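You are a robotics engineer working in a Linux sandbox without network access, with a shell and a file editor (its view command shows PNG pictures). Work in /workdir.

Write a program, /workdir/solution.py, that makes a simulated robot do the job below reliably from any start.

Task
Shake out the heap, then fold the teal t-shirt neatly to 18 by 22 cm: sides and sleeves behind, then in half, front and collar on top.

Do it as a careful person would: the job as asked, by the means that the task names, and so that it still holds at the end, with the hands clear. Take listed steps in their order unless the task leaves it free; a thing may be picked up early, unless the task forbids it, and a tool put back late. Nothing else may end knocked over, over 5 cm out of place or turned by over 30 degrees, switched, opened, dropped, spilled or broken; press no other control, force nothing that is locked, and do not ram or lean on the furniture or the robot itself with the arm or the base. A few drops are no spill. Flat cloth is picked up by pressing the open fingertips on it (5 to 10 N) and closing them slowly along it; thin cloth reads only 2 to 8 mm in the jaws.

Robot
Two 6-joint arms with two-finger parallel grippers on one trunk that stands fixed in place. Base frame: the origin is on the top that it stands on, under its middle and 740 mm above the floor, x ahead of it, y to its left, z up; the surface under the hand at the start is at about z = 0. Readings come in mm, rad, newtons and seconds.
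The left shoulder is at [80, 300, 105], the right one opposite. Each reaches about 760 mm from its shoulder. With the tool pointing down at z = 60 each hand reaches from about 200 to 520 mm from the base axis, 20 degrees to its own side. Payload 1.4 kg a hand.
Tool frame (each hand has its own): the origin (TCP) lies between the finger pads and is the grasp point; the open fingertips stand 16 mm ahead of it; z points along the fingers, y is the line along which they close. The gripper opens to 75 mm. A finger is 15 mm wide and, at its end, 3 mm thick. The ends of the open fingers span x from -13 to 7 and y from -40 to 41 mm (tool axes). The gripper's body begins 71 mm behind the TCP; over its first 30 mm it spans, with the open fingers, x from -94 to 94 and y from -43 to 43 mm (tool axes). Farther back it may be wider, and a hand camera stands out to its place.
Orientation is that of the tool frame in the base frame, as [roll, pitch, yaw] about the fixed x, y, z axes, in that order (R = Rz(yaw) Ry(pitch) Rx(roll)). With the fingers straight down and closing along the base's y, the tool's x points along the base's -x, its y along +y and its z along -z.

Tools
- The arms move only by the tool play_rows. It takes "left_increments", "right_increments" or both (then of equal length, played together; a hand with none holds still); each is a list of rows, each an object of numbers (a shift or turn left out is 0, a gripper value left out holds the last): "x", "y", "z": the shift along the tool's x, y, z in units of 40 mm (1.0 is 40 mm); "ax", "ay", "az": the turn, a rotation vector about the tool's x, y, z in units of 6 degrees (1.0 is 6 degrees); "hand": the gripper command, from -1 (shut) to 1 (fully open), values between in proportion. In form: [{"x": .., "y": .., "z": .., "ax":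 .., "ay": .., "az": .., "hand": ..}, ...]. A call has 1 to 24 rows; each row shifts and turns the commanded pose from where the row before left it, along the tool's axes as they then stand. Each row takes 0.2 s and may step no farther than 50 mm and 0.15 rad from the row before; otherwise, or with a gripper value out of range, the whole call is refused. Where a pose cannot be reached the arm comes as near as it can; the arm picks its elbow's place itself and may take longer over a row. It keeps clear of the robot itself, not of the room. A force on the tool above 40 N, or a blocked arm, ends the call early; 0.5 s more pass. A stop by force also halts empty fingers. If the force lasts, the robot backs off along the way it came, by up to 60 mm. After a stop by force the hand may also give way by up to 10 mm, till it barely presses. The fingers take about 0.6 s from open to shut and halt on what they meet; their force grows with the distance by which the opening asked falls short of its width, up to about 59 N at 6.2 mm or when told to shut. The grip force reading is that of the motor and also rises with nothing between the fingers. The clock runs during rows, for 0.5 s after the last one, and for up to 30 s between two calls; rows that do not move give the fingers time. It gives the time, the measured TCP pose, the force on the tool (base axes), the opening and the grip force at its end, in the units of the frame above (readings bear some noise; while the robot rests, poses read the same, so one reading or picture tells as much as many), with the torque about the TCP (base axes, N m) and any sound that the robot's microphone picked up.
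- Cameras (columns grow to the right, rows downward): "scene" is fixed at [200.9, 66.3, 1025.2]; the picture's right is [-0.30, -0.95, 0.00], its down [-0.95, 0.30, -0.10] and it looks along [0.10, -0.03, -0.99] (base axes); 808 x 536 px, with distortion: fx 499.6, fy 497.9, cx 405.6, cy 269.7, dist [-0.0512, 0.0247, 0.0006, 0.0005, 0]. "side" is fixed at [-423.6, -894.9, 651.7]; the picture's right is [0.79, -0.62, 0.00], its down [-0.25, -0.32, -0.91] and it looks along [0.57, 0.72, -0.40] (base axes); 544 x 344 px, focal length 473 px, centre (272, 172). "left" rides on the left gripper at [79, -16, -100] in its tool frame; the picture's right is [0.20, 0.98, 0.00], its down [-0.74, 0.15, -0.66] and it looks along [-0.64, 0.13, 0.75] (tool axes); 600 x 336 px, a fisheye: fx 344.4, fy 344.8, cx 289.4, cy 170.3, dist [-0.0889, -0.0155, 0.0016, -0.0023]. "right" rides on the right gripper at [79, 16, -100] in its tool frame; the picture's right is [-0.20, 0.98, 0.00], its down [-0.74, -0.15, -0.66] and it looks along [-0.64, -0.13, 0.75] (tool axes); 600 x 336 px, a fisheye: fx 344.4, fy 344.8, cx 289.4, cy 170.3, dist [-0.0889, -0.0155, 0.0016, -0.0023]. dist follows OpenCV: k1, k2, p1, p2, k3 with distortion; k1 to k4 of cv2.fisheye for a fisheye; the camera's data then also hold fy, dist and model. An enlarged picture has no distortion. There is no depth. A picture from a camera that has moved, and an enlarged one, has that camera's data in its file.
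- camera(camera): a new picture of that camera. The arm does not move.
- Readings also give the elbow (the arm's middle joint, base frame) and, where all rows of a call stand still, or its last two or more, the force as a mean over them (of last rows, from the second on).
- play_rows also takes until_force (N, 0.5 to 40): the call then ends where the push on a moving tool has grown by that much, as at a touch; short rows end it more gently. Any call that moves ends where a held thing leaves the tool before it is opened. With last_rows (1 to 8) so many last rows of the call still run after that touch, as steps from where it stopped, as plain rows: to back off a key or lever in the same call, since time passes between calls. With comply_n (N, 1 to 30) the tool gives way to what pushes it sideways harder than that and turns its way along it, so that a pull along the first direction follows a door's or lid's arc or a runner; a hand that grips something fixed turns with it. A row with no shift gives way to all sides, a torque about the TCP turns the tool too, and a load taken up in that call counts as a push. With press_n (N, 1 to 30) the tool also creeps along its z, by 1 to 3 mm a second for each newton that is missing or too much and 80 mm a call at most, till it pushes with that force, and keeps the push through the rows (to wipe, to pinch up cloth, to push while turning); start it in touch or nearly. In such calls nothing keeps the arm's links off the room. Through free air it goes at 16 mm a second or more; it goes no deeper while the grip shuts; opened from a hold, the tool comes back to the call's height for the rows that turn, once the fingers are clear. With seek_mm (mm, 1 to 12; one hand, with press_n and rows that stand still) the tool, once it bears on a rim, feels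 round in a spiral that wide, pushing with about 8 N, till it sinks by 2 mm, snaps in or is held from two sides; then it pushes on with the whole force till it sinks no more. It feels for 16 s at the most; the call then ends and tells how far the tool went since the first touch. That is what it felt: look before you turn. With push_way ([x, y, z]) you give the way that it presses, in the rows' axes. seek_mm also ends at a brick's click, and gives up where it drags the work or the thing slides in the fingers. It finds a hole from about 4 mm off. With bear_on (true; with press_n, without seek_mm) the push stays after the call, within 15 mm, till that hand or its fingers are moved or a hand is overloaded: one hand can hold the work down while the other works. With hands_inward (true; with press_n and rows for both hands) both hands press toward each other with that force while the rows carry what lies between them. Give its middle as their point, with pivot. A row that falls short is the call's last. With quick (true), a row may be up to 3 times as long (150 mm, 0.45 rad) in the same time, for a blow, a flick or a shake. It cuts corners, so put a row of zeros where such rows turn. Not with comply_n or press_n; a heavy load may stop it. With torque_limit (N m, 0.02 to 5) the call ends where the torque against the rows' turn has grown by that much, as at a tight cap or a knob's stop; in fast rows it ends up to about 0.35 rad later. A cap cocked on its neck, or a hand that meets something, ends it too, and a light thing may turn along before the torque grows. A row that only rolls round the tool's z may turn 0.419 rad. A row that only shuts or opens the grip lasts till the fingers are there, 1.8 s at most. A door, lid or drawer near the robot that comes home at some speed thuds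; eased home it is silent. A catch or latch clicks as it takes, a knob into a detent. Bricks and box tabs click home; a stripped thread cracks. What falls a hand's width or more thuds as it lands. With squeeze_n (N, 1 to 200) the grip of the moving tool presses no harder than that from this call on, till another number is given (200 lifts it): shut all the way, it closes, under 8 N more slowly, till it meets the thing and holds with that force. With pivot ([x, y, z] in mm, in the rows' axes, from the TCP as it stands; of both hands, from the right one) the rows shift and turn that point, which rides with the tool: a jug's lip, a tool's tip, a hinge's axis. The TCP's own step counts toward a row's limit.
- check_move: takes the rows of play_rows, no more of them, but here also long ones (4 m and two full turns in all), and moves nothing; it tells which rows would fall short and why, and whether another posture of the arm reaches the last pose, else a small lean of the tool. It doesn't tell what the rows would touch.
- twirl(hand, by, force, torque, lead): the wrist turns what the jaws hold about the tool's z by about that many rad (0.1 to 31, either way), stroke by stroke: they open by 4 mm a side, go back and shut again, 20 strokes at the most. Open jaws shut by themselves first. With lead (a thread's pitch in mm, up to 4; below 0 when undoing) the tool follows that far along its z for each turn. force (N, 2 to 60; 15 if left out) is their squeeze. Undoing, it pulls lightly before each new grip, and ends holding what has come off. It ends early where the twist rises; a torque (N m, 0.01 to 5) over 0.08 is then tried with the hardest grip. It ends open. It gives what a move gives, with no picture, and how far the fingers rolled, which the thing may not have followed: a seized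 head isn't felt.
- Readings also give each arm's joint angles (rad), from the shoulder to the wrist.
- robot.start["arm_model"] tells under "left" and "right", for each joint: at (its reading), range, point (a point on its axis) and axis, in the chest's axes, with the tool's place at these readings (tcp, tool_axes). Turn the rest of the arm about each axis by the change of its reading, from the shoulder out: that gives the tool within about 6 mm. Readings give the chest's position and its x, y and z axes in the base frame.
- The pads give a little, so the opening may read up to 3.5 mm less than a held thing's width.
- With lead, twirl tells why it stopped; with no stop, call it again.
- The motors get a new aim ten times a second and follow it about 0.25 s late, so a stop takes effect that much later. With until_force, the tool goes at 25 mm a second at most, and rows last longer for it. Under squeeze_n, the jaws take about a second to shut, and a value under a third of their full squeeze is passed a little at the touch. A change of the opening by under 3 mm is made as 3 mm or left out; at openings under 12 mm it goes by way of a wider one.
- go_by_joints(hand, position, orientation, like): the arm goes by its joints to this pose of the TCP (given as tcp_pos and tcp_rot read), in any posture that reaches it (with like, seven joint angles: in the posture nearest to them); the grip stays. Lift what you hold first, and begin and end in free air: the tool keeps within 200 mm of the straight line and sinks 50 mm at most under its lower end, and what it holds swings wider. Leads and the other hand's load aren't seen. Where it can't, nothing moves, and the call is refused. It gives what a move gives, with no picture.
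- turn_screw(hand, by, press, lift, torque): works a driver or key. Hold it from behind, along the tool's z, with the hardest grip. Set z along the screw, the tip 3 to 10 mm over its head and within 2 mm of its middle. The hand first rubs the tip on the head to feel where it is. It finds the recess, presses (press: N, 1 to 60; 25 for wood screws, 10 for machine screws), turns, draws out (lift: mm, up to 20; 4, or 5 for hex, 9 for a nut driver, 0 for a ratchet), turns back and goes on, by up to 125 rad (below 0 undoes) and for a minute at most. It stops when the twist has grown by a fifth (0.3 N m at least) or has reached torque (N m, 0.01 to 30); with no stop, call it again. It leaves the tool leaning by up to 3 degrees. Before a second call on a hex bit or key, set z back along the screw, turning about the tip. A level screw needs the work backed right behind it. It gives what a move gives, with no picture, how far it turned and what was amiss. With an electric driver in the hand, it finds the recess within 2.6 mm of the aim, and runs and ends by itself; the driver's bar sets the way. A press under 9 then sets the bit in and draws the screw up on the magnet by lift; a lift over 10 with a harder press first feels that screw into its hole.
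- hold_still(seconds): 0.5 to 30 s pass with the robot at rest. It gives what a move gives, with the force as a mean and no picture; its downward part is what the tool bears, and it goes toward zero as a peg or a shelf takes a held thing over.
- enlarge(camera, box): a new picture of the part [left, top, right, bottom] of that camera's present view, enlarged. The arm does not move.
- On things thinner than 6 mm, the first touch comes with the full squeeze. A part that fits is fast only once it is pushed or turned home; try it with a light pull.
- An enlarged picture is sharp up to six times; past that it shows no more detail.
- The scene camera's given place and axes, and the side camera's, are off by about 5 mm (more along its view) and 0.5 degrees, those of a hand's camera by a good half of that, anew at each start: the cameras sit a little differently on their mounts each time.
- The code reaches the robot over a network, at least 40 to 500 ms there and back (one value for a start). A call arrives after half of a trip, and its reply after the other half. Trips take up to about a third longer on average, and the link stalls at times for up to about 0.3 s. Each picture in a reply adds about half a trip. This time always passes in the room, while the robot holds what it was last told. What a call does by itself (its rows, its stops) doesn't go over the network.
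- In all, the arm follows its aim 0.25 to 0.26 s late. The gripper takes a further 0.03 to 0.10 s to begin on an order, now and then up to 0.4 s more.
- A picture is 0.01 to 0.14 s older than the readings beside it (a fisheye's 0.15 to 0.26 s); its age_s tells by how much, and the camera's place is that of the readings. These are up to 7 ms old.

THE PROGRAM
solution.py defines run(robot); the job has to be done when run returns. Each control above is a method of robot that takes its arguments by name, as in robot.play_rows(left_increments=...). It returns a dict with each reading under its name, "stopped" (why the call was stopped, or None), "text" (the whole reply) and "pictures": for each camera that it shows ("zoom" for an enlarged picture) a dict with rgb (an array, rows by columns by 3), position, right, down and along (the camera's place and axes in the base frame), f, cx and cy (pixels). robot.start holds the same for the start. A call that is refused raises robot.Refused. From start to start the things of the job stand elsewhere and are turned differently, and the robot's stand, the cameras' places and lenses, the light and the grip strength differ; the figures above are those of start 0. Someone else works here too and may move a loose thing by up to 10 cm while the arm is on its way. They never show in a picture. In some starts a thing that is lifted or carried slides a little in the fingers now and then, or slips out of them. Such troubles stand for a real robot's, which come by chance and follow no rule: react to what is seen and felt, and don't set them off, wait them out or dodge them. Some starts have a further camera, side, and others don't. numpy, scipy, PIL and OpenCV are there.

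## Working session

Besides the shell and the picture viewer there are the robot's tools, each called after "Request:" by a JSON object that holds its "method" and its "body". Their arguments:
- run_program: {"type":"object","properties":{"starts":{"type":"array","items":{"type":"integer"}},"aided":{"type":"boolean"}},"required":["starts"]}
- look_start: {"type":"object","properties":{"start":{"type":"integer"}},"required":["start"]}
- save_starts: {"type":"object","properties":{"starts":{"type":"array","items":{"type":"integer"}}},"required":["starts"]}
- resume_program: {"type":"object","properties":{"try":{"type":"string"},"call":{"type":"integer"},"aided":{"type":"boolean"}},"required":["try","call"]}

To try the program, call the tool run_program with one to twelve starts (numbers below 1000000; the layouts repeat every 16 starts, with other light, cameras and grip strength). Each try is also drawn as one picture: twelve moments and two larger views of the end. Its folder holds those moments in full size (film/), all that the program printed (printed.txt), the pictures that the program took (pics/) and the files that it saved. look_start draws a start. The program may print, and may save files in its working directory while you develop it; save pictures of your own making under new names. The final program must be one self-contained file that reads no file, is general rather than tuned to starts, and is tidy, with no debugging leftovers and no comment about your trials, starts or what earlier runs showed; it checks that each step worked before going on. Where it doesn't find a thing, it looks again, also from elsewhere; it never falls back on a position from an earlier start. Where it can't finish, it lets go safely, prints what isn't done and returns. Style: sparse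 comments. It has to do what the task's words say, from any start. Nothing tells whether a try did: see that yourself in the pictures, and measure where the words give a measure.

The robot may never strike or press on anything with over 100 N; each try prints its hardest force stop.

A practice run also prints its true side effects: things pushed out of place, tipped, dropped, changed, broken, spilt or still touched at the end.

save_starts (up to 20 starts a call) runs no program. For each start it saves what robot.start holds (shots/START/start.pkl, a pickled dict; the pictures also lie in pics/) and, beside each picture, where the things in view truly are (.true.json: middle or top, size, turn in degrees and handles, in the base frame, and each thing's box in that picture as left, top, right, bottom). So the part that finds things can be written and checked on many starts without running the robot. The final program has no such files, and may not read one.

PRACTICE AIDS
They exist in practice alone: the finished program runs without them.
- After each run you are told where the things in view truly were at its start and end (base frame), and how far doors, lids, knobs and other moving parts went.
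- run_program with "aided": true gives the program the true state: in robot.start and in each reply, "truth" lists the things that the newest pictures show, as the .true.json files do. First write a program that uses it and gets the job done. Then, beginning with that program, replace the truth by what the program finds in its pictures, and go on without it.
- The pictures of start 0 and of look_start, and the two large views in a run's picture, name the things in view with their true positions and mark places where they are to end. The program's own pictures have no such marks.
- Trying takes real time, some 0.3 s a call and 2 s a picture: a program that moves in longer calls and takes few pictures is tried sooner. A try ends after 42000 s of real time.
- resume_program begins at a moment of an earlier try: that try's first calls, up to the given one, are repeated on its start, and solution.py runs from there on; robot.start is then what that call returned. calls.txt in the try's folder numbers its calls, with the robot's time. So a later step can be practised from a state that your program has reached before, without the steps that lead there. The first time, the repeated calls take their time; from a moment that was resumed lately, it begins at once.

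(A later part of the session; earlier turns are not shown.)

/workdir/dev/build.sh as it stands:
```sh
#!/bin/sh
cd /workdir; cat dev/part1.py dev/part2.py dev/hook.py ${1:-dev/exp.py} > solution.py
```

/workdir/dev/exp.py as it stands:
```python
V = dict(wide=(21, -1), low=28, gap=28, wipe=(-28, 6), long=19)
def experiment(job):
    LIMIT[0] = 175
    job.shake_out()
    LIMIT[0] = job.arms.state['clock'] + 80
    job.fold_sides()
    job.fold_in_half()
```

```bash
cd /workdir; cat dev/part1.py
```

```text
"""Shake out a heaped t-shirt and fold it to 18 by 22 cm, front and collar on top.

Lengths are in mm in the base frame. Poses are those of the fingertips.
"""
import re
from collections import namedtuple

import cv2
import numpy as np
from scipy.spatial.transform import Rotation
from scipy.stats import theilslopes

FOLDED_WIDTH, FOLDED_LENGTH = 180.0, 220.0
STRIP_WIDTH = FOLDED_WIDTH - 4  # the two halves never lie quite flush
SHIRT_LENGTH = 2 * FOLDED_LENGTH - 12
LAST_BEGINNING, LAST_SHAKE = 420.0, 600.0  # seconds on the clock

SIDES = ("left", "right")
SIGN = {"left": 1.0, "right": -1.0}
OTHER = {"left": "right", "right": "left"}
UP = np.array([0.0, 0.0, 1.0])

Pose = namedtuple("Pose", "tip axes gap", defaults=[None])


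class Setback(Exception):
    """A step did not work out; the job goes on from what is then seen and felt."""


def unit(vector):
    return np.asarray(vector, float) / max(np.linalg.norm(vector), 1e-9)


def angle(vector):
    return np.arctan2(vector[1], vector[0])


def heading(turn):
    return np.array([np.cos(turn), np.sin(turn)])


def spin(vector):
    return cv2.Rodrigues(np.asarray(vector, float))[0]


def turn_between(axes, other):
    return Rotation.from_matrix(axes.T @ other).as_rotvec()


def at(xy, z):
    return np.array([xy[0], xy[1], z], float)


def swing(start, line, low, rows):
    """Places and heights of a pinch that turns cloth over a fold line; taut only at its low end."""
    radius = max(start - line, 40)
    turned = (np.pi - np.arcsin(min(low / radius, 0.8))) * np.arange(1, rows + 1) / rows
    slack = 1 - 0.12 * np.sin(np.pi * turned / turned[-1])
    return np.c_[line + radius * slack * np.cos(turned), radius * slack * np.sin(turned)]


def straight(places, values, least=-np.inf, most=np.inf):
    """A line through the credible values, despite strays; level if they lie close together."""
    credible = (values > least) & (values < most)
    places, values = places[credible], values[credible]
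    if len(places) < 5:
        return np.poly1d([0.0])
    slope = theilslopes(values, places)[0] if np.ptp(places) > 80 else 0.0
    return np.poly1d([slope, np.median(values - slope * places)])


# ---------------------------------------------------------------- arm geometry

UPPER_ARM, FOREARM, WRIST, ELBOW_BEND = 264.0, 252.3, 74.0, 0.2403
TCP_TO_TIP = np.array([-3.0, 0.0, 16.0])
TIP_TO_WRIST = np.array([-41.0, 0.0, -182.3])
# Balls round fingertips, fingers, rail, motor and camera, then wrist motor, wrist, elbow and links.
HAND_BALLS = np.array([[0, 0, -12], [-27, 0, -51], [-59, 0, -100], [-41, 0, -156], [82, 0, -116]], float)
RADII = np.array([25, 34, 42, 33, 26, 36, 38, 48] + [36] * 3 + [48] * 3, float)


def shoulder(side):
    return np.array([60.0, 300.0 * SIGN[side], 105.0])


def azimuth(side, point):
    return angle(np.asarray(point)[:2] - shoulder(side)[:2])


def tool_axes(toward, tilt):
    """Fingers tilted from straight down toward a heading; they close level, across it."""
    return spin(UP * toward) @ spin([0.0, np.pi - tilt, 0.0])


def mirrored_axes(side, toward, tilt, roll):
    """Tool axes from degrees as they are for the left hand; the right hand gets their mirror image."""
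    toward, tilt, roll = np.radians([toward * SIGN[side], tilt, roll * SIGN[side]])
    return tool_axes(toward, tilt) @ spin(UP * roll)


def posture(side, tip, axes):
    """How far the joints are from their ends, and the centres of the arm's balls."""
    wrist, root, fingers = tip + axes @ TIP_TO_WRIST, shoulder(side), axes[:, 2]
    q1 = azimuth(side, wrist)
    out, across = at(heading(q1), 0), at(heading(q1 + np.pi / 2), 0)
    pitch = (np.arctan2(fingers @ out, fingers[2]) + 0.4 * np.pi) % (2 * np.pi) - 0.4 * np.pi
    link = out * np.sin(pitch) + UP * np.cos(pitch)
    inner = out * np.cos(pitch) - UP * np.sin(pitch)
    joint = wrist - WRIST * link
    ahead, above = (joint - root) @ out - 20, joint[2] - root[2]
    reach = np.hypot(ahead, above)
    bend = np.arccos(np.clip((reach**2 - UPPER_ARM**2 - FOREARM**2) / (2 * UPPER_ARM * FOREARM), -1, 1))
    q2 = np.arctan2(ahead, above) - np.arctan2(FOREARM * np.sin(bend), UPPER_ARM + FOREARM * np.cos(bend))
    q3 = bend + ELBOW_BEND
    q5 = np.arcsin(np.clip(fingers @ across, -1, 1))
    q6 = np.arctan2(axes[:, 0] @ np.cross(fingers, inner), axes[:, 0] @ inner)
    slack = min((UPPER_ARM + FOREARM - reach) / 150, q2 + 1.536, 2.059 - q2, 3.054 - q3,
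                1.536 - abs(pitch - q2 - q3), 1.536 - abs(q5), 2.059 - abs(q6), 2.0 - abs(q1),
                ((wrist - root) @ out - 25) / 150)
    elbow = root + 20 * out + UPPER_ARM * (out * np.sin(q2) + UP * np.cos(q2))
    links = [elbow + np.outer([0.25, 0.5, 0.75], end - elbow) for end in (joint, root + 20 * out)]
    return slack, np.vstack([HAND_BALLS @ axes.T + tip, wrist - 72 * inner, joint, elbow, *links]), q6


def room(side, tip, axes, wall):
    """Least leeway to joint ends, wall, table, camera post and arm base (rad, or 100 mm)."""
    slack, balls, _ = posture(side, tip, axes)
    x, y, z = balls[:8].T
    gaps = [wall - (balls[1:, 0] + RADII[1:]).max(), wall - tip[0] - 8,
            (balls[2:, 2] - RADII[2:]).min() + 8,
            (np.hypot(x + np.maximum(z - 100, 0) / 2, y) - RADII[:8] - np.interp(z, [60, 90], [50, 32])).min(),
            (np.hypot(*(balls - shoulder(side))[:8, :2].T) - RADII[:8])[z < 170].min(initial=999) - 65,
            np.hypot(*(tip - shoulder(side))[:2]) - 125]
    return min(slack, min(gaps) / 100)


def between(balls, others):
    return (np.linalg.norm(balls[:, None] - others, axis=2) - RADII[:, None] - RADII).min()


def leant(side, tip, axes, wall, need):
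    """The axes, leant in the arm's plane as little as gives the leeway needed."""
    hinge = at(heading(azimuth(side, tip) - np.pi / 2), 0)
    best, most = axes, -np.inf
    for lean in sorted(np.arange(-0.8, 2.2, 0.04), key=abs):
        tried = spin(hinge * lean) @ axes
        leeway = room(side, tip, tried, wall)
        if leeway >= need:
            return tried
        if leeway > most + 0.004:
            best, most = tried, leeway
    return best


def pinch_axes(side, xy, closing, wall, other_arm):
    """Best axes for a pinch that closes along about this heading, or None if out of reach."""
    tip, best, least = at(xy, 0), None, np.inf
    for off in np.linspace(-0.5, 0.5, 5):
        for toward in (closing + off - np.pi / 2, closing + off + np.pi / 2):
            for tilt in np.radians([0, 7, 14, 21, 28, 34, -7, -14, -21, -28]):
                axes = tool_axes(toward, tilt)
                _, balls, roll = posture(side, tip, axes)
                cost = abs(tilt) + 0.15 * abs(roll) + 1.5 * abs(off)
                if cost > least:
                    continue
                leeway = min(room(side, tip, axes, wall), posture(side, tip + 40 * UP, axes)[0],
                             between(balls, other_arm) / 200)
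                cost += 20 * max(0.0, 0.12 - leeway)
                if leeway > 0.02 and cost < least:
                    best, least = axes, cost
    return best


# ---------------------------------------------------------------- moving

class Arms:
    """Plays way points as rows and keeps track of the commanded poses."""

    def __init__(self, robot, wall):
        self.robot, self.state, self.wall = robot, robot.start, wall
        self.aim = {side: self.pose(side) for side in SIDES}

    def pose(self, side):
        axes = Rotation.from_euler("xyz", self.state[side + "_tcp_rot"]).as_matrix()
        return Pose(np.array(self.state[side + "_tcp_pos"]) + axes @ TCP_TO_TIP, axes)

    def tip(self, side):
        return self.pose(side).tip

    def lag(self, side):
        return self.aim[side].tip - self.tip(side)

    def swivel_lag(self, side):
        """The part of the lag that comes from friction in the first joint; it lasts through a descent."""
        across = at(heading(azimuth(side, self.tip(side)) + np.pi / 2), 0)
        return across * np.clip(self.lag(side) @ across, -14, 14)

    def balls(self, side):
        return posture(side, *self.pose(side)[:2])[1]

    def holds(self, side):
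        return 0.8 < self.state[side + "_opening"] < 20

    def free(self, side, tip, gap=None, tilt=0.0):
        """A pose with the fingers in the arm's plane, as near to this tilt as it can hold them there."""
        tip = np.array(tip, float)
        return Pose(tip, leant(side, tip, tool_axes(azimuth(side, tip), tilt), self.wall, 0.1), gap)

    def like(self, side, tip, axes=None, gap=None):
        """A pose with the given or present axes, leant only if the place calls for it."""
        tip = np.array(tip, float)
        return Pose(tip, leant(side, tip, self.aim[side].axes if axes is None else axes, self.wall, 0.02), gap)

    def parked(self, side, gap=None):
        return self.free(side, [290, 410 * SIGN[side], 165], gap)

    def pair(self, x, half_span, z, **pace):
        return dict({side: self.free(side, [x, half_span * SIGN[side], z]) for side in SIDES}, **pace)

    def path(self, steps):
        """Poses row by row. A step holds a pose per side, and "rows" or "pace" in mm a row."""
        sides = [side for side in SIDES if any(side in step for step in steps)]
        poses = {side: [self.aim[side]] for side in sides}
        for step in steps:
            legs, rows = {}, 1
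            for side in sides:
                start = poses[side][-1]._replace(gap=None)
                end = step.get(side, start)
                # Turns are taken relative to the arm's plane, so the wrist never goes the long way round.
                first, last = (spin(-UP * azimuth(side, pose.tip)) @ pose.axes for pose in (start, end))
                legs[side] = start, end, first, turn_between(first, last)
                turn = max(np.linalg.norm(legs[side][3]), np.linalg.norm(turn_between(start.axes, end.axes)))
                rows = max(rows, np.linalg.norm(end.tip - start.tip) / step.get("pace", 70), turn / 0.24)
            rows = step.get("rows") or int(np.ceil(rows))
            for side, (start, end, first, turn) in legs.items():
                for share in np.arange(1, rows) / rows:
                    tip = start.tip + (end.tip - start.tip) * share
                    axes = spin(UP * azimuth(side, tip)) @ first @ spin(turn * share)
                    poses[side].append(self.like(side, tip, axes, end.gap) if side in step else start)
                poses[side].append(end)
        return {side: row_poses[1:] for side, row_poses in poses.items()}

    @staticmethod
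    def row(start, end, longest=148.0, widest=0.44):
        """A row from one pose toward another, the pose it ends in, and whether it needs haste."""
        turn = turn_between(start.axes, end.axes)
        turn *= min(1, widest / (np.linalg.norm(turn) + 1e-9))
        axes, tcp = start.axes @ spin(turn), start.tip - start.axes @ TCP_TO_TIP
        shift = start.axes.T @ (end.tip - axes @ TCP_TO_TIP - tcp)
        shift *= min(1, longest / (np.linalg.norm(shift) + 1e-9))
        row = dict(zip(("x", "y", "z", "ax", "ay", "az"), np.r_[shift / 40, np.degrees(turn) / 6].tolist()))
        if end.gap is not None:
            row["hand"] = end.gap / 37.5 - 1
        quick = np.linalg.norm(shift) > 49.5 or np.linalg.norm(turn) > 0.148
        return row, Pose(tcp + start.axes @ shift + axes @ TCP_TO_TIP, axes), bool(quick)

    def reaches(self, *steps):
        """Asks the robot whether it can go through the steps."""
        rows = {}
        for side, poses in self.path(steps).items():
            poses = [self.aim[side]] + poses[::-(len(poses) // 24 + 1)][::-1]
            rows[side + "_increments"] = [self.row(*leg, 999, 9)[0] for leg in zip(poses, poses[1:])]
        return "fall short" not in self.robot.check_move(**rows)["text"]

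    def move(self, *steps, holding=()):
        """Go through the steps; raises Setback if stopped, short of the end, or empty-handed."""
        path = self.path(steps)
        for first in range(0, len(next(iter(path.values()))), 24):
            rows, quick = {side + "_increments": [] for side in path}, False
            for side, poses in path.items():
                for pose in poses[first:first + 24]:
                    row, self.aim[side], long = self.row(self.aim[side], pose)
                    rows[side + "_increments"].append(row)
                    quick |= long
            self.state = self.robot.play_rows(quick=quick, **rows)
            short = re.search(r"(left|right) hand out of reach\D*(\d+)", self.state["text"])
            if self.state["stopped"] or short:
                for side, poses in path.items():
                    played = short and side != short[1] and not self.state["stopped"]
                    self.aim[side] = poses[first + int(short[2]) - 1]._replace(gap=None) if played else self.pose(side)
                if any(np.linalg.norm(self.aim[side].tip - poses[-1].tip) > 25 for side, poses in path.items()) or not short:
                    raise Setback(f"a move ended early: {self.state['stopped'] or short[0]}")
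        for side in holding:
            if not self.holds(side):
                raise Setback(f"the {side} hand holds no cloth")


# ---------------------------------------------------------------- seeing

CORNER = np.array([-40.0, -520.0])  # place of the top view's first pixel; a pixel is 1 mm
VIEW_SHAPE = (700, 1040)
CLOTH_HEIGHT = 5.0


def disc(radius):
    return cv2.getStructuringElement(cv2.MORPH_ELLIPSE, (2 * radius + 1, 2 * radius + 1))


def project(picture, points):
    rays = (points - picture["position"]) @ np.array([picture["right"], picture["down"], picture["along"]]).T
    x, y = rays[..., 0] / rays[..., 2], rays[..., 1] / rays[..., 2]
    k1, k2, p1, p2, k3 = picture.get("dist", np.zeros(5))
    r2 = x * x + y * y
    gain = 1 + r2 * (k1 + r2 * (k2 + r2 * k3))
    x, y = x * gain + 2 * p1 * x * y + p2 * (r2 + 2 * x * x), y * gain + p1 * (r2 + 2 * y * y) + 2 * p2 * x * y
    return np.dstack([picture["cx"] + picture["f"] * x,
                      picture["cy"] + picture.get("fy", picture["f"]) * y]).astype(np.float32)


class Overhead:
    """Turns the scene camera's pictures into top views, set right by the arms' base plates."""

    def __init__(self, picture):
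        self.eye = np.array(picture["position"])
        self.set_up(picture, 0, 1)
        grey = self.top_view(picture).mean(axis=2, dtype=np.float32)
        plates = [found for found in (self.find_plate(grey, SIGN[side]) for side in SIDES) if found]
        if plates:
            (true, seen), (true_2, seen_2) = plates[0], plates[-1]
            scale = (seen - seen_2) / (true - true_2) if len(plates) == 2 else 1
            self.set_up(picture, seen - true * scale, scale)
        self.table_edge = self.find_edge(self.top_view(picture))

    def set_up(self, picture, shift, scale):
        x, y = np.indices(VIEW_SHAPE) + CORNER[:, None, None]
        seen = (x + 1j * y) * scale + shift
        self.lookup = project(picture, np.dstack([seen.real, seen.imag, np.full(VIEW_SHAPE, CLOTH_HEIGHT)]))
< truncated lines 328-345 >
...true, true + complex(down - reach, across - reach)

    def find_edge(self, top):
        """The table's far edge: the nearest sharp line of change that runs right across."""
        strip = np.s_[:, int(-170 - CORNER[1]):int(170 - CORNER[1])]
        shade = np.log(cv2.GaussianBlur(top, (0, 0), 1.0)[strip] + 20.0)
        change = np.linalg.norm(np.median(shade[6:] - shade[:-6], axis=1), axis=1)
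        x = np.arange(len(change)) + 3 + CORNER[0]
        ends = (x > 330) & ((change > 0.2) | (self.covered[strip][3:-3].mean(axis=1) < 0.6))
        return x[ends].min(initial=620) + 3


class View:
    """The shirt's silhouette in a top view, and what the arms hide."""

    def __init__(self, overhead, picture, arms):
        self.top = overhead.top_view(picture)
        red, green, _ = cv2.split(cv2.GaussianBlur(np.float32(self.top), (0, 0), 1.0))
        teal = self.teal = np.uint8(((green - red) / (green + red + 20) > 0.13) & overhead.covered)
        outlines = cv2.findContours(cv2.morphologyEx(teal, cv2.MORPH_OPEN, disc(2)),
                                    cv2.RETR_EXTERNAL, cv2.CHAIN_APPROX_NONE)[0]
        outlines = sorted((line for line in outlines if cv2.contourArea(line) > 1500), key=cv2.contourArea)
        self.cloth = cv2.drawContours(np.zeros_like(teal), outlines, -1, 1, cv2.FILLED)
        self.points = np.argwhere(self.cloth) + CORNER
        self.outline = np.vstack([np.zeros((0, 2))] + [line[:, 0, ::-1] for line in outlines]) + CORNER
        self.print_area = int((cv2.erode(self.cloth, disc(6)) > teal).sum())

        hidden = np.uint8(~overhead.covered)
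        for side in SIDES:
            balls = np.vstack([arms.balls(side)[:8], shoulder(side)])
            gain = (overhead.eye[2] - CLOTH_HEIGHT) / (overhead.eye[2] - balls[:, 2])
            pixels = (overhead.eye[:2] + (balls - overhead.eye)[:, :2] * gain[:, None] - CORNER)[:, ::-1]
            for a, b, radius in ((0, 1, 22), (1, 2, 45), (2, 3, 40), (4, 4, 28), (3, 5, 38), (3, 6, 38),
                                 (6, 7, 40), (7, 7, 55), (7, 8, 42)):
                cv2.line(hidden, *(tuple(map(int, pixels[end])) for end in (a, b)), 1, int(2 * radius * gain[b]))
        self.hidden = hidden > self.cloth
        self.in_view = self.sample(cv2.dilate(np.uint8(self.hidden), disc(5)), self.outline) == 0
        self.overhangs = self.points[:, 0].max(initial=0) > overhead.table_edge - 8

    @staticmethod
    def sample(image, points):
        index = np.clip(np.round(points - CORNER).astype(int), 0, np.array(VIEW_SHAPE) - 1)
        return image[index[..., 0], index[..., 1]]

    def inward(self, place):
        return unit(self.points[np.hypot(*(self.points - place).T) < 45].mean(axis=0) - place)

    def corners(self, merit, depth):
        """Pinch places and closing headings at the outline's points of most merit, best first."""
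        merit = merit - 1000.0 * ~self.in_view
        for _ in range(6):
            place = self.outline[merit.argmax()]
            inward = self.inward(place)
            yield place + depth * inward, angle(inward) + np.pi / 2
            merit = np.where(np.hypot(*(self.outline - place).T) < 70, -np.inf, merit)

    def sharpness(self, scale=15):
        return 0.5 - self.sample(cv2.GaussianBlur(np.float32(self.cloth), (0, 0), scale), self.outline)

    def lobes(self, shun=None):
        """Parts that stick out of the heap and are wide enough to pinch by themselves."""
        bulk = cv2.morphologyEx(self.cloth, cv2.MORPH_OPEN, disc(48))
        wide = cv2.dilate(cv2.morphologyEx(self.cloth, cv2.MORPH_OPEN, disc(14)), disc(2))
        if bulk.any():
            merit = self.sample(cv2.distanceTransform(1 - bulk, cv2.DIST_L2, 5), self.outline)
        else:
            merit = np.hypot(*(self.outline - self.points.mean(axis=0)).T)
        merit = (merit + 150 * self.sharpness()) * self.sample(wide, self.outline)
        if shun is not None:
            merit = merit - 500 * (np.hypot(*(self.outline - shun[:2]).T) < 100)
        return self.corners(merit, 15)

    def tail(self, hand):
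        merit = np.hypot(*(self.outline - hand[:2]).T) + 150 * self.sharpness()
        return next(self.corners(merit, 21))

    def hanging_corners(self, hand, other):
        """Corners of the cloth that trails from two hands, those on the first hand's side favoured."""
        along = unit(hand[:2] - other[:2])
        offset = self.outline - (hand[:2] + other[:2]) / 2
        depth = abs(offset @ [along[1], -along[0]])
        merit = depth + 0.1 * offset @ along + 600 * self.sharpness(18)
        return self.corners(merit - 300 * (depth < 0.55 * depth.max()), 17)

    def square_end(self):
        """Left and right corner of a hem-like square end that faces the robot, and how well it fits."""
        signs = np.where(self.cloth, 1.0, -1.0) * ~self.hidden
        signs = np.pad(np.float32(signs[::4, ::4]), 50)
        x, y = 4.0 * np.mgrid[-50:51, -50:51]
        best = (-1.0, None)
        for turn in np.radians(np.arange(-40, 41, 2.5)):
            ahead, across = heading(turn), heading(turn + np.pi / 2)
            deep, wide = x * ahead[0] + y * ahead[1], abs(x * across[0] + y * across[1])
            for half in (135, 143, 151, 159):
                inside = np.minimum(deep, half - wide)
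                pattern = np.float32(np.sign(inside) * (abs(abs(inside) - 12) < 8) * (deep < 110))
                match = cv2.matchTemplate(signs, pattern / abs(pattern).sum(), cv2.TM_CCORR)
                if match.max() > best[0]:
                    middle = 4 * np.array(np.unravel_index(match.argmax(), match.shape)) + CORNER
                    best = match.max(), {side: middle + SIGN[side] * half * across for side in SIDES}
        return best[1], best[0]

    def extreme(self, near, radius, way):
        """The outline's point farthest along a way within a circle, or the circle's centre."""
        points = self.outline[np.hypot(*(self.outline - near).T) < radius]
        if not len(points):
            return near
        return points[points @ way > (points @ way).max() - 1.5].mean(axis=0)

    def neck(self, near):
        """The middle between the collar's two points."""
        return np.mean([self.extreme(near + [0, 65 * sign], 60, unit([1, 0.2 * sign])) for sign in SIGN.values()], axis=0)

    def border(self, origin, along, outward, first, last):
        """Stations along a line and how far out the cloth reaches there; hidden ones are left out."""
        s, out = (self.outline - origin) @ along, (self.outline - origin) @ outward
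        bands = (np.flatnonzero(abs(s - station) < 3) for station in np.arange(first, last, 6))
        found = np.array([band[out[band].argmax()] for band in bands if len(band)], int)
        found = found[self.in_view[found]]
        return s[found], out[found]

    def packet(self):
        """Area of the silhouette's hull, and of the print that shows well inside it."""
        hull = cv2.convexHull(np.int32(self.outline - CORNER)[:, ::-1].copy())
        inside = cv2.fillConvexPoly(np.zeros_like(self.teal), hull, 1)
        return inside.sum(), (cv2.erode(inside, disc(15)) > self.teal).sum()

    def differs(self, earlier):
        return cv2.erode(np.uint8((self.cloth > earlier.cloth) & ~earlier.hidden), disc(5)).sum() > 400


class Frame:
    """Axes of the shirt lying lengthwise: s from the hem toward the collar, v to the left."""

    def __init__(self, view, folded=(), half_width=None):
        near, far = view.points[:, 0].min(initial=999), view.points[:, 0].max(initial=0)
        if far - near < 200:
            raise Setback("the shirt does not lie lengthwise")
        self.origin, self.along, self.across = np.array([near, 0.0]), heading(0), heading(np.pi / 2)
        edges = {side: SIGN[side] * straight(*self.side(view, side, 380 if side in folded else 220)) for side in SIDES}
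        middle = (edges["left"] + edges["right"]) / 2
        if len(folded) == 1:
            middle = edges[OTHER[folded[0]]] + SIGN[folded[0]] * half_width
        waist, neck = self.world(110, middle(110)), self.world(far - near, middle(far - near))
        if len(folded) < 2 and not view.overhangs:
            neck = view.neck(neck)
        self.origin, self.along = waist, unit(neck - waist)
        self.across = heading(angle(self.along) + np.pi / 2)
        self.origin = self.world(-straight(*self.end(view, -1))(0), 0)
        s, v = self.local(view.points).T
        self.length = SHIRT_LENGTH if view.overhangs else s[abs(v) < 70].max(initial=0)

    def local(self, points):
        return (points - self.origin) @ np.array([self.along, self.across]).T

    def world(self, s, v):
        return self.origin + s * self.along + v * self.across

    def side(self, view, side, last, first=25):
        return view.border(self.origin, self.along, self.across * SIGN[side], first, last)

    def end(self, view, sign):
        return view.border(self.origin, self.across, self.along * sign, -66, 67)

    def reach(self, view, side, s):
        """How far the cloth reaches to one side at a station."""
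        out = self.side(view, side, s + 7, s - 6)[1]
        if not len(out):
            raise Setback("the shirt's edge is not to be seen")
        return out.max()


# ---------------------------------------------------------------- folds

class SideFold:
    """One hand turns the sleeve over while the other comes across and turns the edge near the hem.

    Places are pairs of distance from the shirt's middle and height.
    """

    POSTURES = (45, 17, -41), (45, 13, -45), (60, 12, -41), (75, 8, -35), (92, 0, -33)
    # Depths of the two pinches, and tilt of the crossing hand, whose outer finger has to scrape the table.
    PINCHES = (5, 8, -5), (11, 7, -12), (16, 13, 2)

    def __init__(self, arms, view, frame, side, posture):
        self.arms, self.frame, self.side, self.helper = arms, frame, side, OTHER[side]
        near, self.lean, self.toward = posture
        self.station = {side: frame.length - 125, self.helper: near}
        edge = {hand: frame.reach(view, side, s) for hand, s in self.station.items()}
        self.grips = [self.step({hand: (edge[hand] - depth, 0) for hand, depth in zip((side, self.helper), depths)}, tilt / 45, 36)
                      for *depths, tilt in self.PINCHES]

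        # The second crease makes up for the first. The bunched sleeve takes up some cloth.
        opposite = straight(*frame.side(view, self.helper, frame.length - 45), most=115)
        line = {hand: np.clip(STRIP_WIDTH - opposite(s), 80, 96) if opposite(s) > 50 else STRIP_WIDTH / 2
                for hand, s in self.station.items()}
        print("   edge", edge, "line", line)
        self.arcs = {side: swing(edge[side] - 13, line[side] + V["wide"][0], 25, 9),
                     self.helper: swing(edge[self.helper] - 13, min(line[self.helper], 90) + V["wide"][1], V["low"], 9)}
        self.end = {hand: arc[-1] for hand, arc in self.arcs.items()}

    def step(self, places, share=1, gap=None, **pace):
        sign, turn = SIGN[self.side], spin(UP * angle(self.frame.along))
        axes = {self.side: spin([sign * 0.14 * share, 0, 0]) @ mirrored_axes(self.side, self.toward, 12, 0),
                self.helper: spin([0, np.radians(self.lean), 0]) @ mirrored_axes(self.helper, -90, 45 * share, -90)}
        return dict({hand: self.arms.like(hand, at(self.frame.world(self.station[hand], v * sign), z), turn @ axes[hand], gap)
                     for hand, (v, z) in places.items()}, **pace)

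    def carry(self):
        return [self.step({hand: self.arcs[hand][row] for hand in SIDES}, (row + 1) / 9) for row in range(9)]

    def leave(self):
        """The fingers open a little and slide out inward, clear of the layer below."""
        sleeve, hem = self.end[self.side], self.end[self.helper]
        return [self.step(self.end, gap=V["gap"]),
                self.step({self.side: sleeve + (-35, 0), self.helper: hem + V["wipe"]}, pace=15),
                self.step({self.side: (sleeve[0] + 10, 100), self.helper: (-100, 90)})]


class HalfFold:
    """Both hands carry the shoulders' corners to the hem, low, so that the sleeves stay in.

    Places are pairs of distance from the hem and height.
    """

    POSTURES = (-80, 26, 15), (-70, 26, 8), (-55, 28, 0), (-55, 16, 0), (-50, 4, 0)
    GRIP = -45, 33, 0

    def __init__(self, arms, frame, posture):
        self.arms, self.frame, self.posture = arms, frame, np.array(posture)
        self.held = {side: frame.local(arms.tip(side)[:2]) for side in SIDES}
        self.half_span = (self.held["left"][1] - self.held["right"][1]) / 2
        self.end = {side: np.array([2 * (FOLDED_LENGTH + V["long"]) - s, 18]) for side, (s, _) in self.held.items()}

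    @classmethod
    def grip(cls, arms, view, frame, depth):
        poses = {}
        for side in SIDES:
            out = SIGN[side] * frame.across
            corner = view.extreme(frame.world(frame.length - 20, SIGN[side] * STRIP_WIDTH / 2), 45, unit(frame.along + 2 * out))
            place = corner - depth * unit(frame.along + out)
            poses[side] = arms.like(side, at(place, 0), spin(UP * angle(frame.along)) @ mirrored_axes(side, *cls.GRIP), 36)
        return poses

    def step(self, places, share=1, gap=None, **pace):
        poses = {}
        for side, (s, z) in places.items():
            place = self.frame.world(s, self.held[side][1] * (1 - share) + SIGN[side] * self.half_span * share)
            # Near its own base a hand has to stand more upright.
            posture = self.posture - (0, np.clip(0.4 * (SIGN[side] * place[1] - 75), 0, self.posture[1]), 0)
            toward, tilt, lean = self.GRIP + (posture - self.GRIP) * share
            axes = spin([0, -np.radians(lean), 0]) @ mirrored_axes(side, toward, tilt, 0)
            poses[side] = self.arms.like(side, at(place, z), spin(UP * angle(self.frame.along) * (1 - share)) @ axes, gap)
        return dict(poses, **pace)

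    def carry(self):
        return [self.step({side: (self.held[side][0] - 64, 80) for side in SIDES}, 0.2, pace=30),
                self.step({side: self.end[side] + (87, 62) for side in SIDES}, 0.8, pace=30),
                self.step(self.end, pace=20)]

    def excess(self, view):
        """How far the crease still lies beyond its line, ahead of each hand."""
        v, out = self.frame.end(view, 1)
        beyond = straight(v, out - (FOLDED_LENGTH - 3), -30, 60)
        return {side: beyond(SIGN[side] * self.half_span) for side in SIDES}

    def leave(self, end=None):
        end = end or self.end
        return [self.step(end, gap=22), self.step({side: end[side] + (-22, -3) for side in SIDES}, pace=12),
                {side: self.arms.like(side, [self.frame.world(end[side][0], 0)[0], 110 * SIGN[side], 90],
                                      mirrored_axes(side, -55, 18, 0)) for side in SIDES},
                self.arms.pair(230, 220, 120)]
```

```bash
cd /workdir; cat dev/part2.py
```

```text
# ---------------------------------------------------------------- the job

class Job:
    def __init__(self, robot):
        self.robot = robot
        self.overhead = Overhead(robot.start["pictures"]["scene"])
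        self.edge = self.overhead.table_edge
        # An edge that the hands overhang at rest has no wall behind it.
        self.arms = Arms(robot, self.edge if self.edge > 480 else 620)
        self.shunned = self.kept = self.half_width = None
        self.by_hem, self.hem_seen, self.latest = False, False, "left"
        self.regrips = self.lays = 0

    def look(self):
        return View(self.overhead, self.robot.camera(camera="scene")["pictures"]["scene"], self.arms)

    def survey(self):
        """A view with the hands out of the way, and elsewhere if the shirt is not seen then."""
        arms = self.arms
        if any(np.linalg.norm(arms.aim[side].tip - arms.parked(side).tip) > 20 for side in SIDES):
            arms.move(*self.retreat(SIDES))
        view = self.look()
        if len(view.points) < 12000:
            arms.move(arms.pair(380, 200, 300))
            view = max(view, self.look(), key=lambda seen: len(seen.points))
        if len(view.points) < 4000:
            raise Setback("the shirt is not to be seen")
        return view

    def opening(self, sides, gap=60, poses=None):
        return {side: (poses or self.arms.aim)[side]._replace(gap=gap) for side in sides}

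    def raised(self, poses, by, **pace):
        return dict({side: self.arms.like(side, tip + by * UP, axes, gap) for side, (tip, axes, gap) in poses.items()}, **pace)

    def retreat(self, sides):
        """Steps that take open hands up from the cloth and park them."""
        arms = self.arms
        rise = {side: arms.like(side, at(arms.aim[side].tip, max(arms.aim[side].tip[2], 110))) for side in sides}
        return dict(rise, pace=50), {side: arms.parked(side, 75) for side in sides}

    def let_go(self, *sides):
        self.arms.move(self.opening(sides), *self.retreat(sides))

    def grip_for(self, targets, gap):
        """Pinching poses for targets of place and closing heading; None if one is out of reach."""
        arms, grip = self.arms, {}
        poses = {side: arms.free(side, at(targets[side][0], 0), tilt=0.3) if side in targets else arms.pose(side)
                 for side in SIDES}
        for side, (place, closing) in targets.items():
            axes = pinch_axes(side, place, closing, arms.wall, posture(OTHER[side], *poses[OTHER[side]][:2])[1])
            if axes is None or place[0] > self.edge - 12:
                return None
            poses[side] = grip[side] = Pose(at(place, 0), axes, gap)
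        return grip

    def pinch(self, targets, gap, seen=None):
        grip = self.grip_for(targets, gap)
        if not grip:
            raise Setback("the place to pinch is out of reach")
        self.grasp([grip], seen)

    def grasp(self, grips, seen=None, over=85):
        """Pinches the cloth; a hand that misses tries the next grip. seen is checked again on arrival."""
        arms = self.arms
        arms.move(self.raised(grips[0], over))
        if seen is not None and self.look().differs(seen):
            raise Setback("the shirt has been moved")
        steps, empty = [], list(grips[0])
        lag = {side: arms.swivel_lag(side) for side in empty}
        for grip in grips:
            poses = {side: grip[side]._replace(tip=grip[side].tip + lag[side]) for side in empty}
            arms.move(*steps, self.raised(poses, 22, pace=50), self.raised(poses, -7, rows=2))
            pressed = {side: self.pressing(side) for side in empty}
            arms.move(pressed, self.opening(empty, 0, pressed))
            empty = [side for side in empty if not arms.holds(side)]
            if not empty:
                return
            steps = [self.raised(self.opening(empty, 0), 40), {"rows": 1}]
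        arms.move(*steps)
        raise Setback(f"the {empty[0]} hand caught no cloth")

    def pressing(self, side):
        """The pose in which the fingertips, now on the cloth or nearly, press with about 7 N."""
        aim, sunk, push = self.arms.aim[side], -self.arms.lag(side)[2], self.arms.state[side + "_force"][2]
        return aim._replace(tip=aim.tip - UP * max(0, 8 - sunk, min(2 * (7 - push), 19 - sunk)))

    def shake(self, top):
        low = {side: pose._replace(tip=pose.tip - 110 * UP) for side, pose in top.items()}
        return [dict(low, rows=1), dict(top, rows=1)] * 2 + [{"rows": 1}]

    # ---- shaking out

    def shake_out(self):
        """Goes from hold to hold until the shirt lies flat, face down, its hem toward the robot."""
        self.by_hem, self.lays = False, 0
        for _ in range(40):
            if self.arms.state["clock"] > LAST_SHAKE:
                break
            holding = [side for side in SIDES if self.arms.holds(side)]
            try:
                if not holding:
                    self.take_hold()
                elif len(holding) == 1:
                    self.take_tail(holding[0])
                elif not self.by_hem:
                    self.spread()
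                elif self.lay_by_hem():
                    return
            except Setback as trouble:
                print("setback:", trouble)
                self.by_hem = False
                self.free_empty_hands()
        raise Setback("the shirt could not be spread out")

    def free_empty_hands(self):
        empty = [side for side in SIDES if not self.arms.holds(side)]
        if empty:
            self.let_go(*empty)

    def take_hold(self):
        view = self.survey()
        corners, fit = view.square_end()
        needed, self.hem_seen = 0.78 if self.hem_seen else 0.86, False
        if fit > needed and self.lays < 3 and self.grip_for(self.hem_targets(view, corners), 40):
            return self.take_hem(view, corners)
        self.lays = 0
        for lobe in view.lobes(self.shunned):
            for side in SIDES:
                if self.grip_for({side: lobe}, 50):
                    return self.pinch({side: lobe}, 50, view)
        raise Setback("no corner of the shirt is within reach")

    def take_hem(self, view, corners):
        try:
            self.pinch(self.hem_targets(view, corners), 40, view)
            self.by_hem = True
        except Setback:
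            self.lays += 1
            self.hem_seen = True
            self.let_go(*SIDES)
            raise

    @staticmethod
    def hem_targets(view, corners):
        across = unit(corners["left"] - corners["right"])
        outward = {side: unit([-across[1], across[0]] + SIGN[side] * across) for side in SIDES}
        return {side: (view.extreme(corners[side], 50, way) - 22 * way, angle(way) + np.pi / 2)
                for side, way in outward.items()}

    def take_tail(self, side):
        """Hangs the shirt from one hand, draws it out on the table and pinches its far end."""
        arms, other, sign = self.arms, OTHER[side], SIGN[side]
        x, y, z = arms.aim[side].tip

        def to(*tip, **pace):
            return {side: arms.free(side, tip), **pace}

        top = to(260, -200 * sign, 540)
        arms.move(to(max(x, 200), 0.8 * y, max(z, 170)), to(260, -40 * sign, 380), top, *self.shake(top),
                  {"rows": 1}, holding=[side])
        arms.move(to(260, -200 * sign, 480, pace=60), to(270, 60 * sign, 270, pace=60),
                  to(280, 310 * sign, 95, pace=60), holding=[side])
        self.regrips, self.shunned = 0, None
        view = self.look()
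        tail = view.tail(arms.tip(side)) if len(view.points) else None
        if tail is None or not self.grip_for({other: tail}, 45):
            arms.move(to(280, 100 * sign, 50))
            self.shunned = arms.tip(side)
            return self.let_go(side)
        self.pinch({other: tail}, 45)
        self.latest = other
        if np.linalg.norm(arms.tip(side) - arms.tip(other)) < 350:
            self.let_go(side)

    def lift(self, x, half, z):
        arms = self.arms
        rise = {side: arms.free(side, [max(tip[0], 230), tip[1], max(tip[2], 130)])
                for side, (tip, _, _) in arms.aim.items()}
        return rise, arms.pair(max(x, 300), half - 15, 280), arms.pair(x, half, z)

    def half_span(self):
        return np.linalg.norm(self.arms.tip("left") - self.arms.tip("right")) / 2

    def spread(self):
        """Shakes the shirt between both hands, lays it down and takes a better hold."""
        arms = self.arms
        half = min(self.half_span() + 8, 215)
        arms.move(*self.lift(245, half, 470), holding=SIDES)
        while arms.lag("left")[1] - arms.lag("right")[1] < 15 and half < 245:
            half += 16
            arms.move(arms.pair(245, half, 470), holding=SIDES)
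        half = self.half_span() - 10
        end = min(arms.wall - 65, self.edge + 40, 470)
        top = arms.pair(245, half, 470)
        arms.move(top, *self.shake(top), arms.pair(245, half, 400, rows=2), arms.pair(285, half, 320, rows=2),
                  arms.pair(end, half, 60, pace=50), holding=SIDES)
        view = self.look()
        self.regrips += 1
        print("fit", view.square_end()[1], half)
        if view.square_end()[1] > 0.86:
            self.hem_seen = True
            self.set_down(SIDES)
        elif half < 155 and len(view.points) > 100000 and not self.lays:
            self.by_hem = True
        elif self.regrips < 3 and len(view.points) > 45000:
            self.regrip(view)
        else:
            # A hold that made things worse is given up, and so is one that was kept in vain before.
            keep = OTHER[self.latest] if self.regrips == 2 else self.latest
            self.kept = OTHER[keep] if keep == self.kept else keep
            self.set_down([OTHER[self.kept]])

    def regrip(self, view):
        """The hand nearer to the corner that hangs between the hands takes that corner instead."""
        arms = self.arms
        hands = arms.tip(self.latest), arms.tip(OTHER[self.latest])
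        place, _ = next(view.hanging_corners(*hands))
        side = "left" if place[1] > 0 else "right"
        self.draw_in()
        for last in (False, True):
            arms.move(self.opening([side]), {side: arms.free(side, [400, 300 * SIGN[side], 170])})
            corners = self.look().hanging_corners(*hands)
            try:
                self.pinch({side: min(corners, key=lambda corner: np.linalg.norm(corner[0] - place))}, 38)
                self.latest = side
                return
            except Setback:
                if last:
                    raise

    def draw_in(self):
        """Brings the hands to where the cloth cannot slide off the table."""
        arms = self.arms
        beyond = [side for side in SIDES if arms.holds(side) and arms.aim[side].tip[0] > self.edge - 45]
        if beyond:
            arms.move({side: arms.free(side, [self.edge - 55, arms.aim[side].tip[1], 60]) for side in beyond})

    def set_down(self, sides):
        self.draw_in()
        self.let_go(*sides)

    def lay_by_hem(self):
        """Shakes the shirt by its hem and lays it down collar first; tells whether it then lies right."""
        arms = self.arms
        half = self.half_span() + 6
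        far = min(arms.wall - 24, 535)
        near = far - 437 if self.edge > 480 else 88
        top = arms.pair(330, half, 490)
        arms.move(*self.lift(330, half, 490), *self.shake(top), holding=SIDES)

        def end(x, z, **pace):
            return dict({side: arms.like(side, [x, half * SIGN[side], z], mirrored_axes(side, -50, 4, 0))
                         for side in SIDES}, **pace)

        arms.move(arms.pair(far - 30, half, 470, rows=4), arms.pair(far, half, 450, rows=2), arms.pair(far, half, 410, rows=2),
                  arms.pair(far - 40, half, 370, pace=35), arms.pair(300, half, 200, pace=45), end(near + 55, 40, pace=45),
                  end(near, 10, pace=30), end(near, -2), holding=SIDES)
        if self.look().print_area > 2500:
            return self.turn_about(half)
        arms.move(self.opening(SIDES, 38), end(near + 10, 60, pace=40), arms.pair(230, 220, 120), self.retreat(SIDES)[1])
        self.by_hem = False
        self.lays += 1
        return self.lies_flat(self.survey())

    def turn_about(self, half):
        """Sets the hem down crosswise and takes each corner with the other hand."""
        arms = self.arms
        x = {"left": min(165 + 1.85 * half, self.edge - 40), "right": 165}

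        def crosswise(y, z, **pace):
            return dict({side: arms.free(side, [x[side], y - 38 * SIGN[side], z], tilt=0.5) for side in SIDES}, **pace)

        arms.move(*self.lift(300, half, 400), crosswise(70, 380), crosswise(10, 120, pace=45),
                  crosswise(-75, 10, pace=35), holding=SIDES)
        corners = {OTHER[side]: arms.tip(side)[:2] for side in SIDES}
        self.let_go(*SIDES)
        view = self.survey()
        self.take_hem(view, corners)

    def lies_flat(self, view):
        frame = Frame(view)
        out = np.concatenate([frame.side(view, side, 220)[1] for side in SIDES])
        half = self.half_width = np.median(out)
        shoulders = min(frame.reach(view, side, frame.length - 125) for side in SIDES)
        print("flat?", frame.origin, frame.along, frame.length, half, np.percentile(abs(out - half), 90), shoulders)
        return (frame.length > SHIRT_LENGTH - 25 and half > 140 and np.percentile(abs(out - half), 90) < 14
                and shoulders > half - 15 and abs(frame.across[0]) < 0.2 and view.print_area < 800)

    # ---- folding

    def inspect(self, folded):
        """A view of the shirt and its axes; the sides that are folded have to show straight creases."""
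        view = self.survey()
        frame = Frame(view, folded, self.half_width)
        print("frame", frame.origin, frame.along, frame.length)
        for side in folded:
            out = frame.side(view, side, frame.length - 45)[1]
            print("   crease", side, out[::4].round())
            if len(out) < 20 or np.percentile(abs(out - STRIP_WIDTH / 2), 88) > 20:
                raise Setback(f"the {side} side is not folded straight")
        return view, frame

    def choose(self, folds, lead=lambda fold: []):
        """The first way of folding that the arms can reach."""
        for fold in folds:
            if self.arms.reaches(*lead(fold), *fold.carry(), *fold.leave()):
                return fold
            print("plan refused", self.robot.last["text"][:300])
        raise Setback("the fold is out of reach")

    def try_grasp(self, grips, view):
        try:
            self.grasp(grips, view, 60)
            return True
        except Setback as trouble:
            print("setback:", trouble)
            self.let_go(*SIDES)
            return False

    def fold_sides(self):
        self.fold_side("left", ())
        self.fold_side("right", ("left",))

    def fold_side(self, side, folded):
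        for _ in range(2):
            view, frame = self.inspect(folded)
            fold = self.choose((SideFold(self.arms, view, frame, side, posture) for posture in SideFold.POSTURES),
                               lambda plan: [self.raised(plan.grips[0], 60), plan.grips[0], self.opening(SIDES, 0, plan.grips[0])])
            if self.try_grasp(fold.grips, view):
                fold.station = {hand: frame.local(self.arms.aim[hand].tip[:2])[0] for hand in SIDES}
                self.arms.move(*fold.carry(), holding=SIDES)
                self.look()  # DEBUG
                return self.arms.move(*fold.leave(), self.retreat(SIDES)[1])
        raise Setback(f"the {side} edge could not be picked up")

    def take_shoulders(self):
        for _ in range(2):
            view, frame = self.inspect(SIDES)
            if self.try_grasp([HalfFold.grip(self.arms, view, frame, depth) for depth in (15, 19, 11)], view):
                return frame
        raise Setback("the shoulders could not be picked up")

    def fold_in_half(self):
        arms, frame = self.arms, self.take_shoulders()
        # The hem is drawn clear of the camera post's foot first.
        way = max(0, min(72 - frame.origin[0], arms.wall - 48 - max(arms.tip(side)[0] for side in SIDES)))
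        arms.move(dict({side: arms.like(side, at(arms.tip(side)[:2] + way * frame.along, 16)) for side in SIDES}, pace=12),
                  holding=SIDES)
        frame = Frame(self.look(), SIDES)
        print("hem", frame.origin, frame.along)
        fold = self.choose(HalfFold(arms, frame, posture) for posture in HalfFold.POSTURES)
        arms.move(*fold.carry(), holding=SIDES)
        end = fold.end
        for _ in range(3):
            excess = fold.excess(self.look())
            print("excess", excess)
            further = {side: end[side] - (np.clip(1.7 * excess[side], 0, 40), 0) for side in SIDES}
            if max(excess.values()) < 3.5 or not arms.reaches(*fold.leave(further)):
                break
            end = further
            arms.move(fold.step(end, pace=15), holding=SIDES)
        arms.move(*fold.leave(end), self.retreat(SIDES)[1])
        self.check_packet()

    def check_packet(self):
        view = self.survey()
        width, length = sorted(cv2.minAreaRect(np.float32(view.outline))[1])
        area, print_area = view.packet()
        print("folded", width, length, area / (width * length), print_area, np.hypot(*view.points.T).min())
        if max(abs(length - FOLDED_LENGTH), abs(width - FOLDED_WIDTH)) > 20 or area < 0.88 * width * length:
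            raise Setback(f"it measures {width / 10:.1f} by {length / 10:.1f} cm, or is uneven")
        if print_area < 3000:
            raise Setback("its front is not on top")

    def give_up_hold(self):
        """Lowers whatever is held, lets go and parks the hands."""
        arms = self.arms
        for _ in range(2):
            try:
                held = {side: arms.like(side, at(arms.aim[side].tip, min(arms.aim[side].tip[2], 60))) for side in SIDES if arms.holds(side)}
                if held:
                    arms.move(held)
                return self.set_down(SIDES)
            except Setback:
                arms.move(self.opening(SIDES))


def run(robot):
    job = Job(robot)
    stages = {"shaken out": job.shake_out, "folded at its sides": job.fold_sides, "folded in half": job.fold_in_half}
    while True:
        done = 0
        try:
            for stage in stages.values():
                stage()
                done += 1
            print("The shirt is shaken out and folded.")
            return
        except Setback as trouble:
            print("setback:", trouble)
            job.give_up_hold()
            if job.arms.state["clock"] > LAST_BEGINNING:
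                print(f"Not done: the shirt is not properly {', nor '.join(list(stages)[done:])} ({trouble}).")
                return
```

```bash
cd /workdir; sh dev/build.sh; python3 -c "import ast;ast.parse(open('solution.py').read())"; cp dev/part1.py dev/part1_v4.py; cp dev/part2.py dev/part2_v4.py
```

```text
(no output)
```

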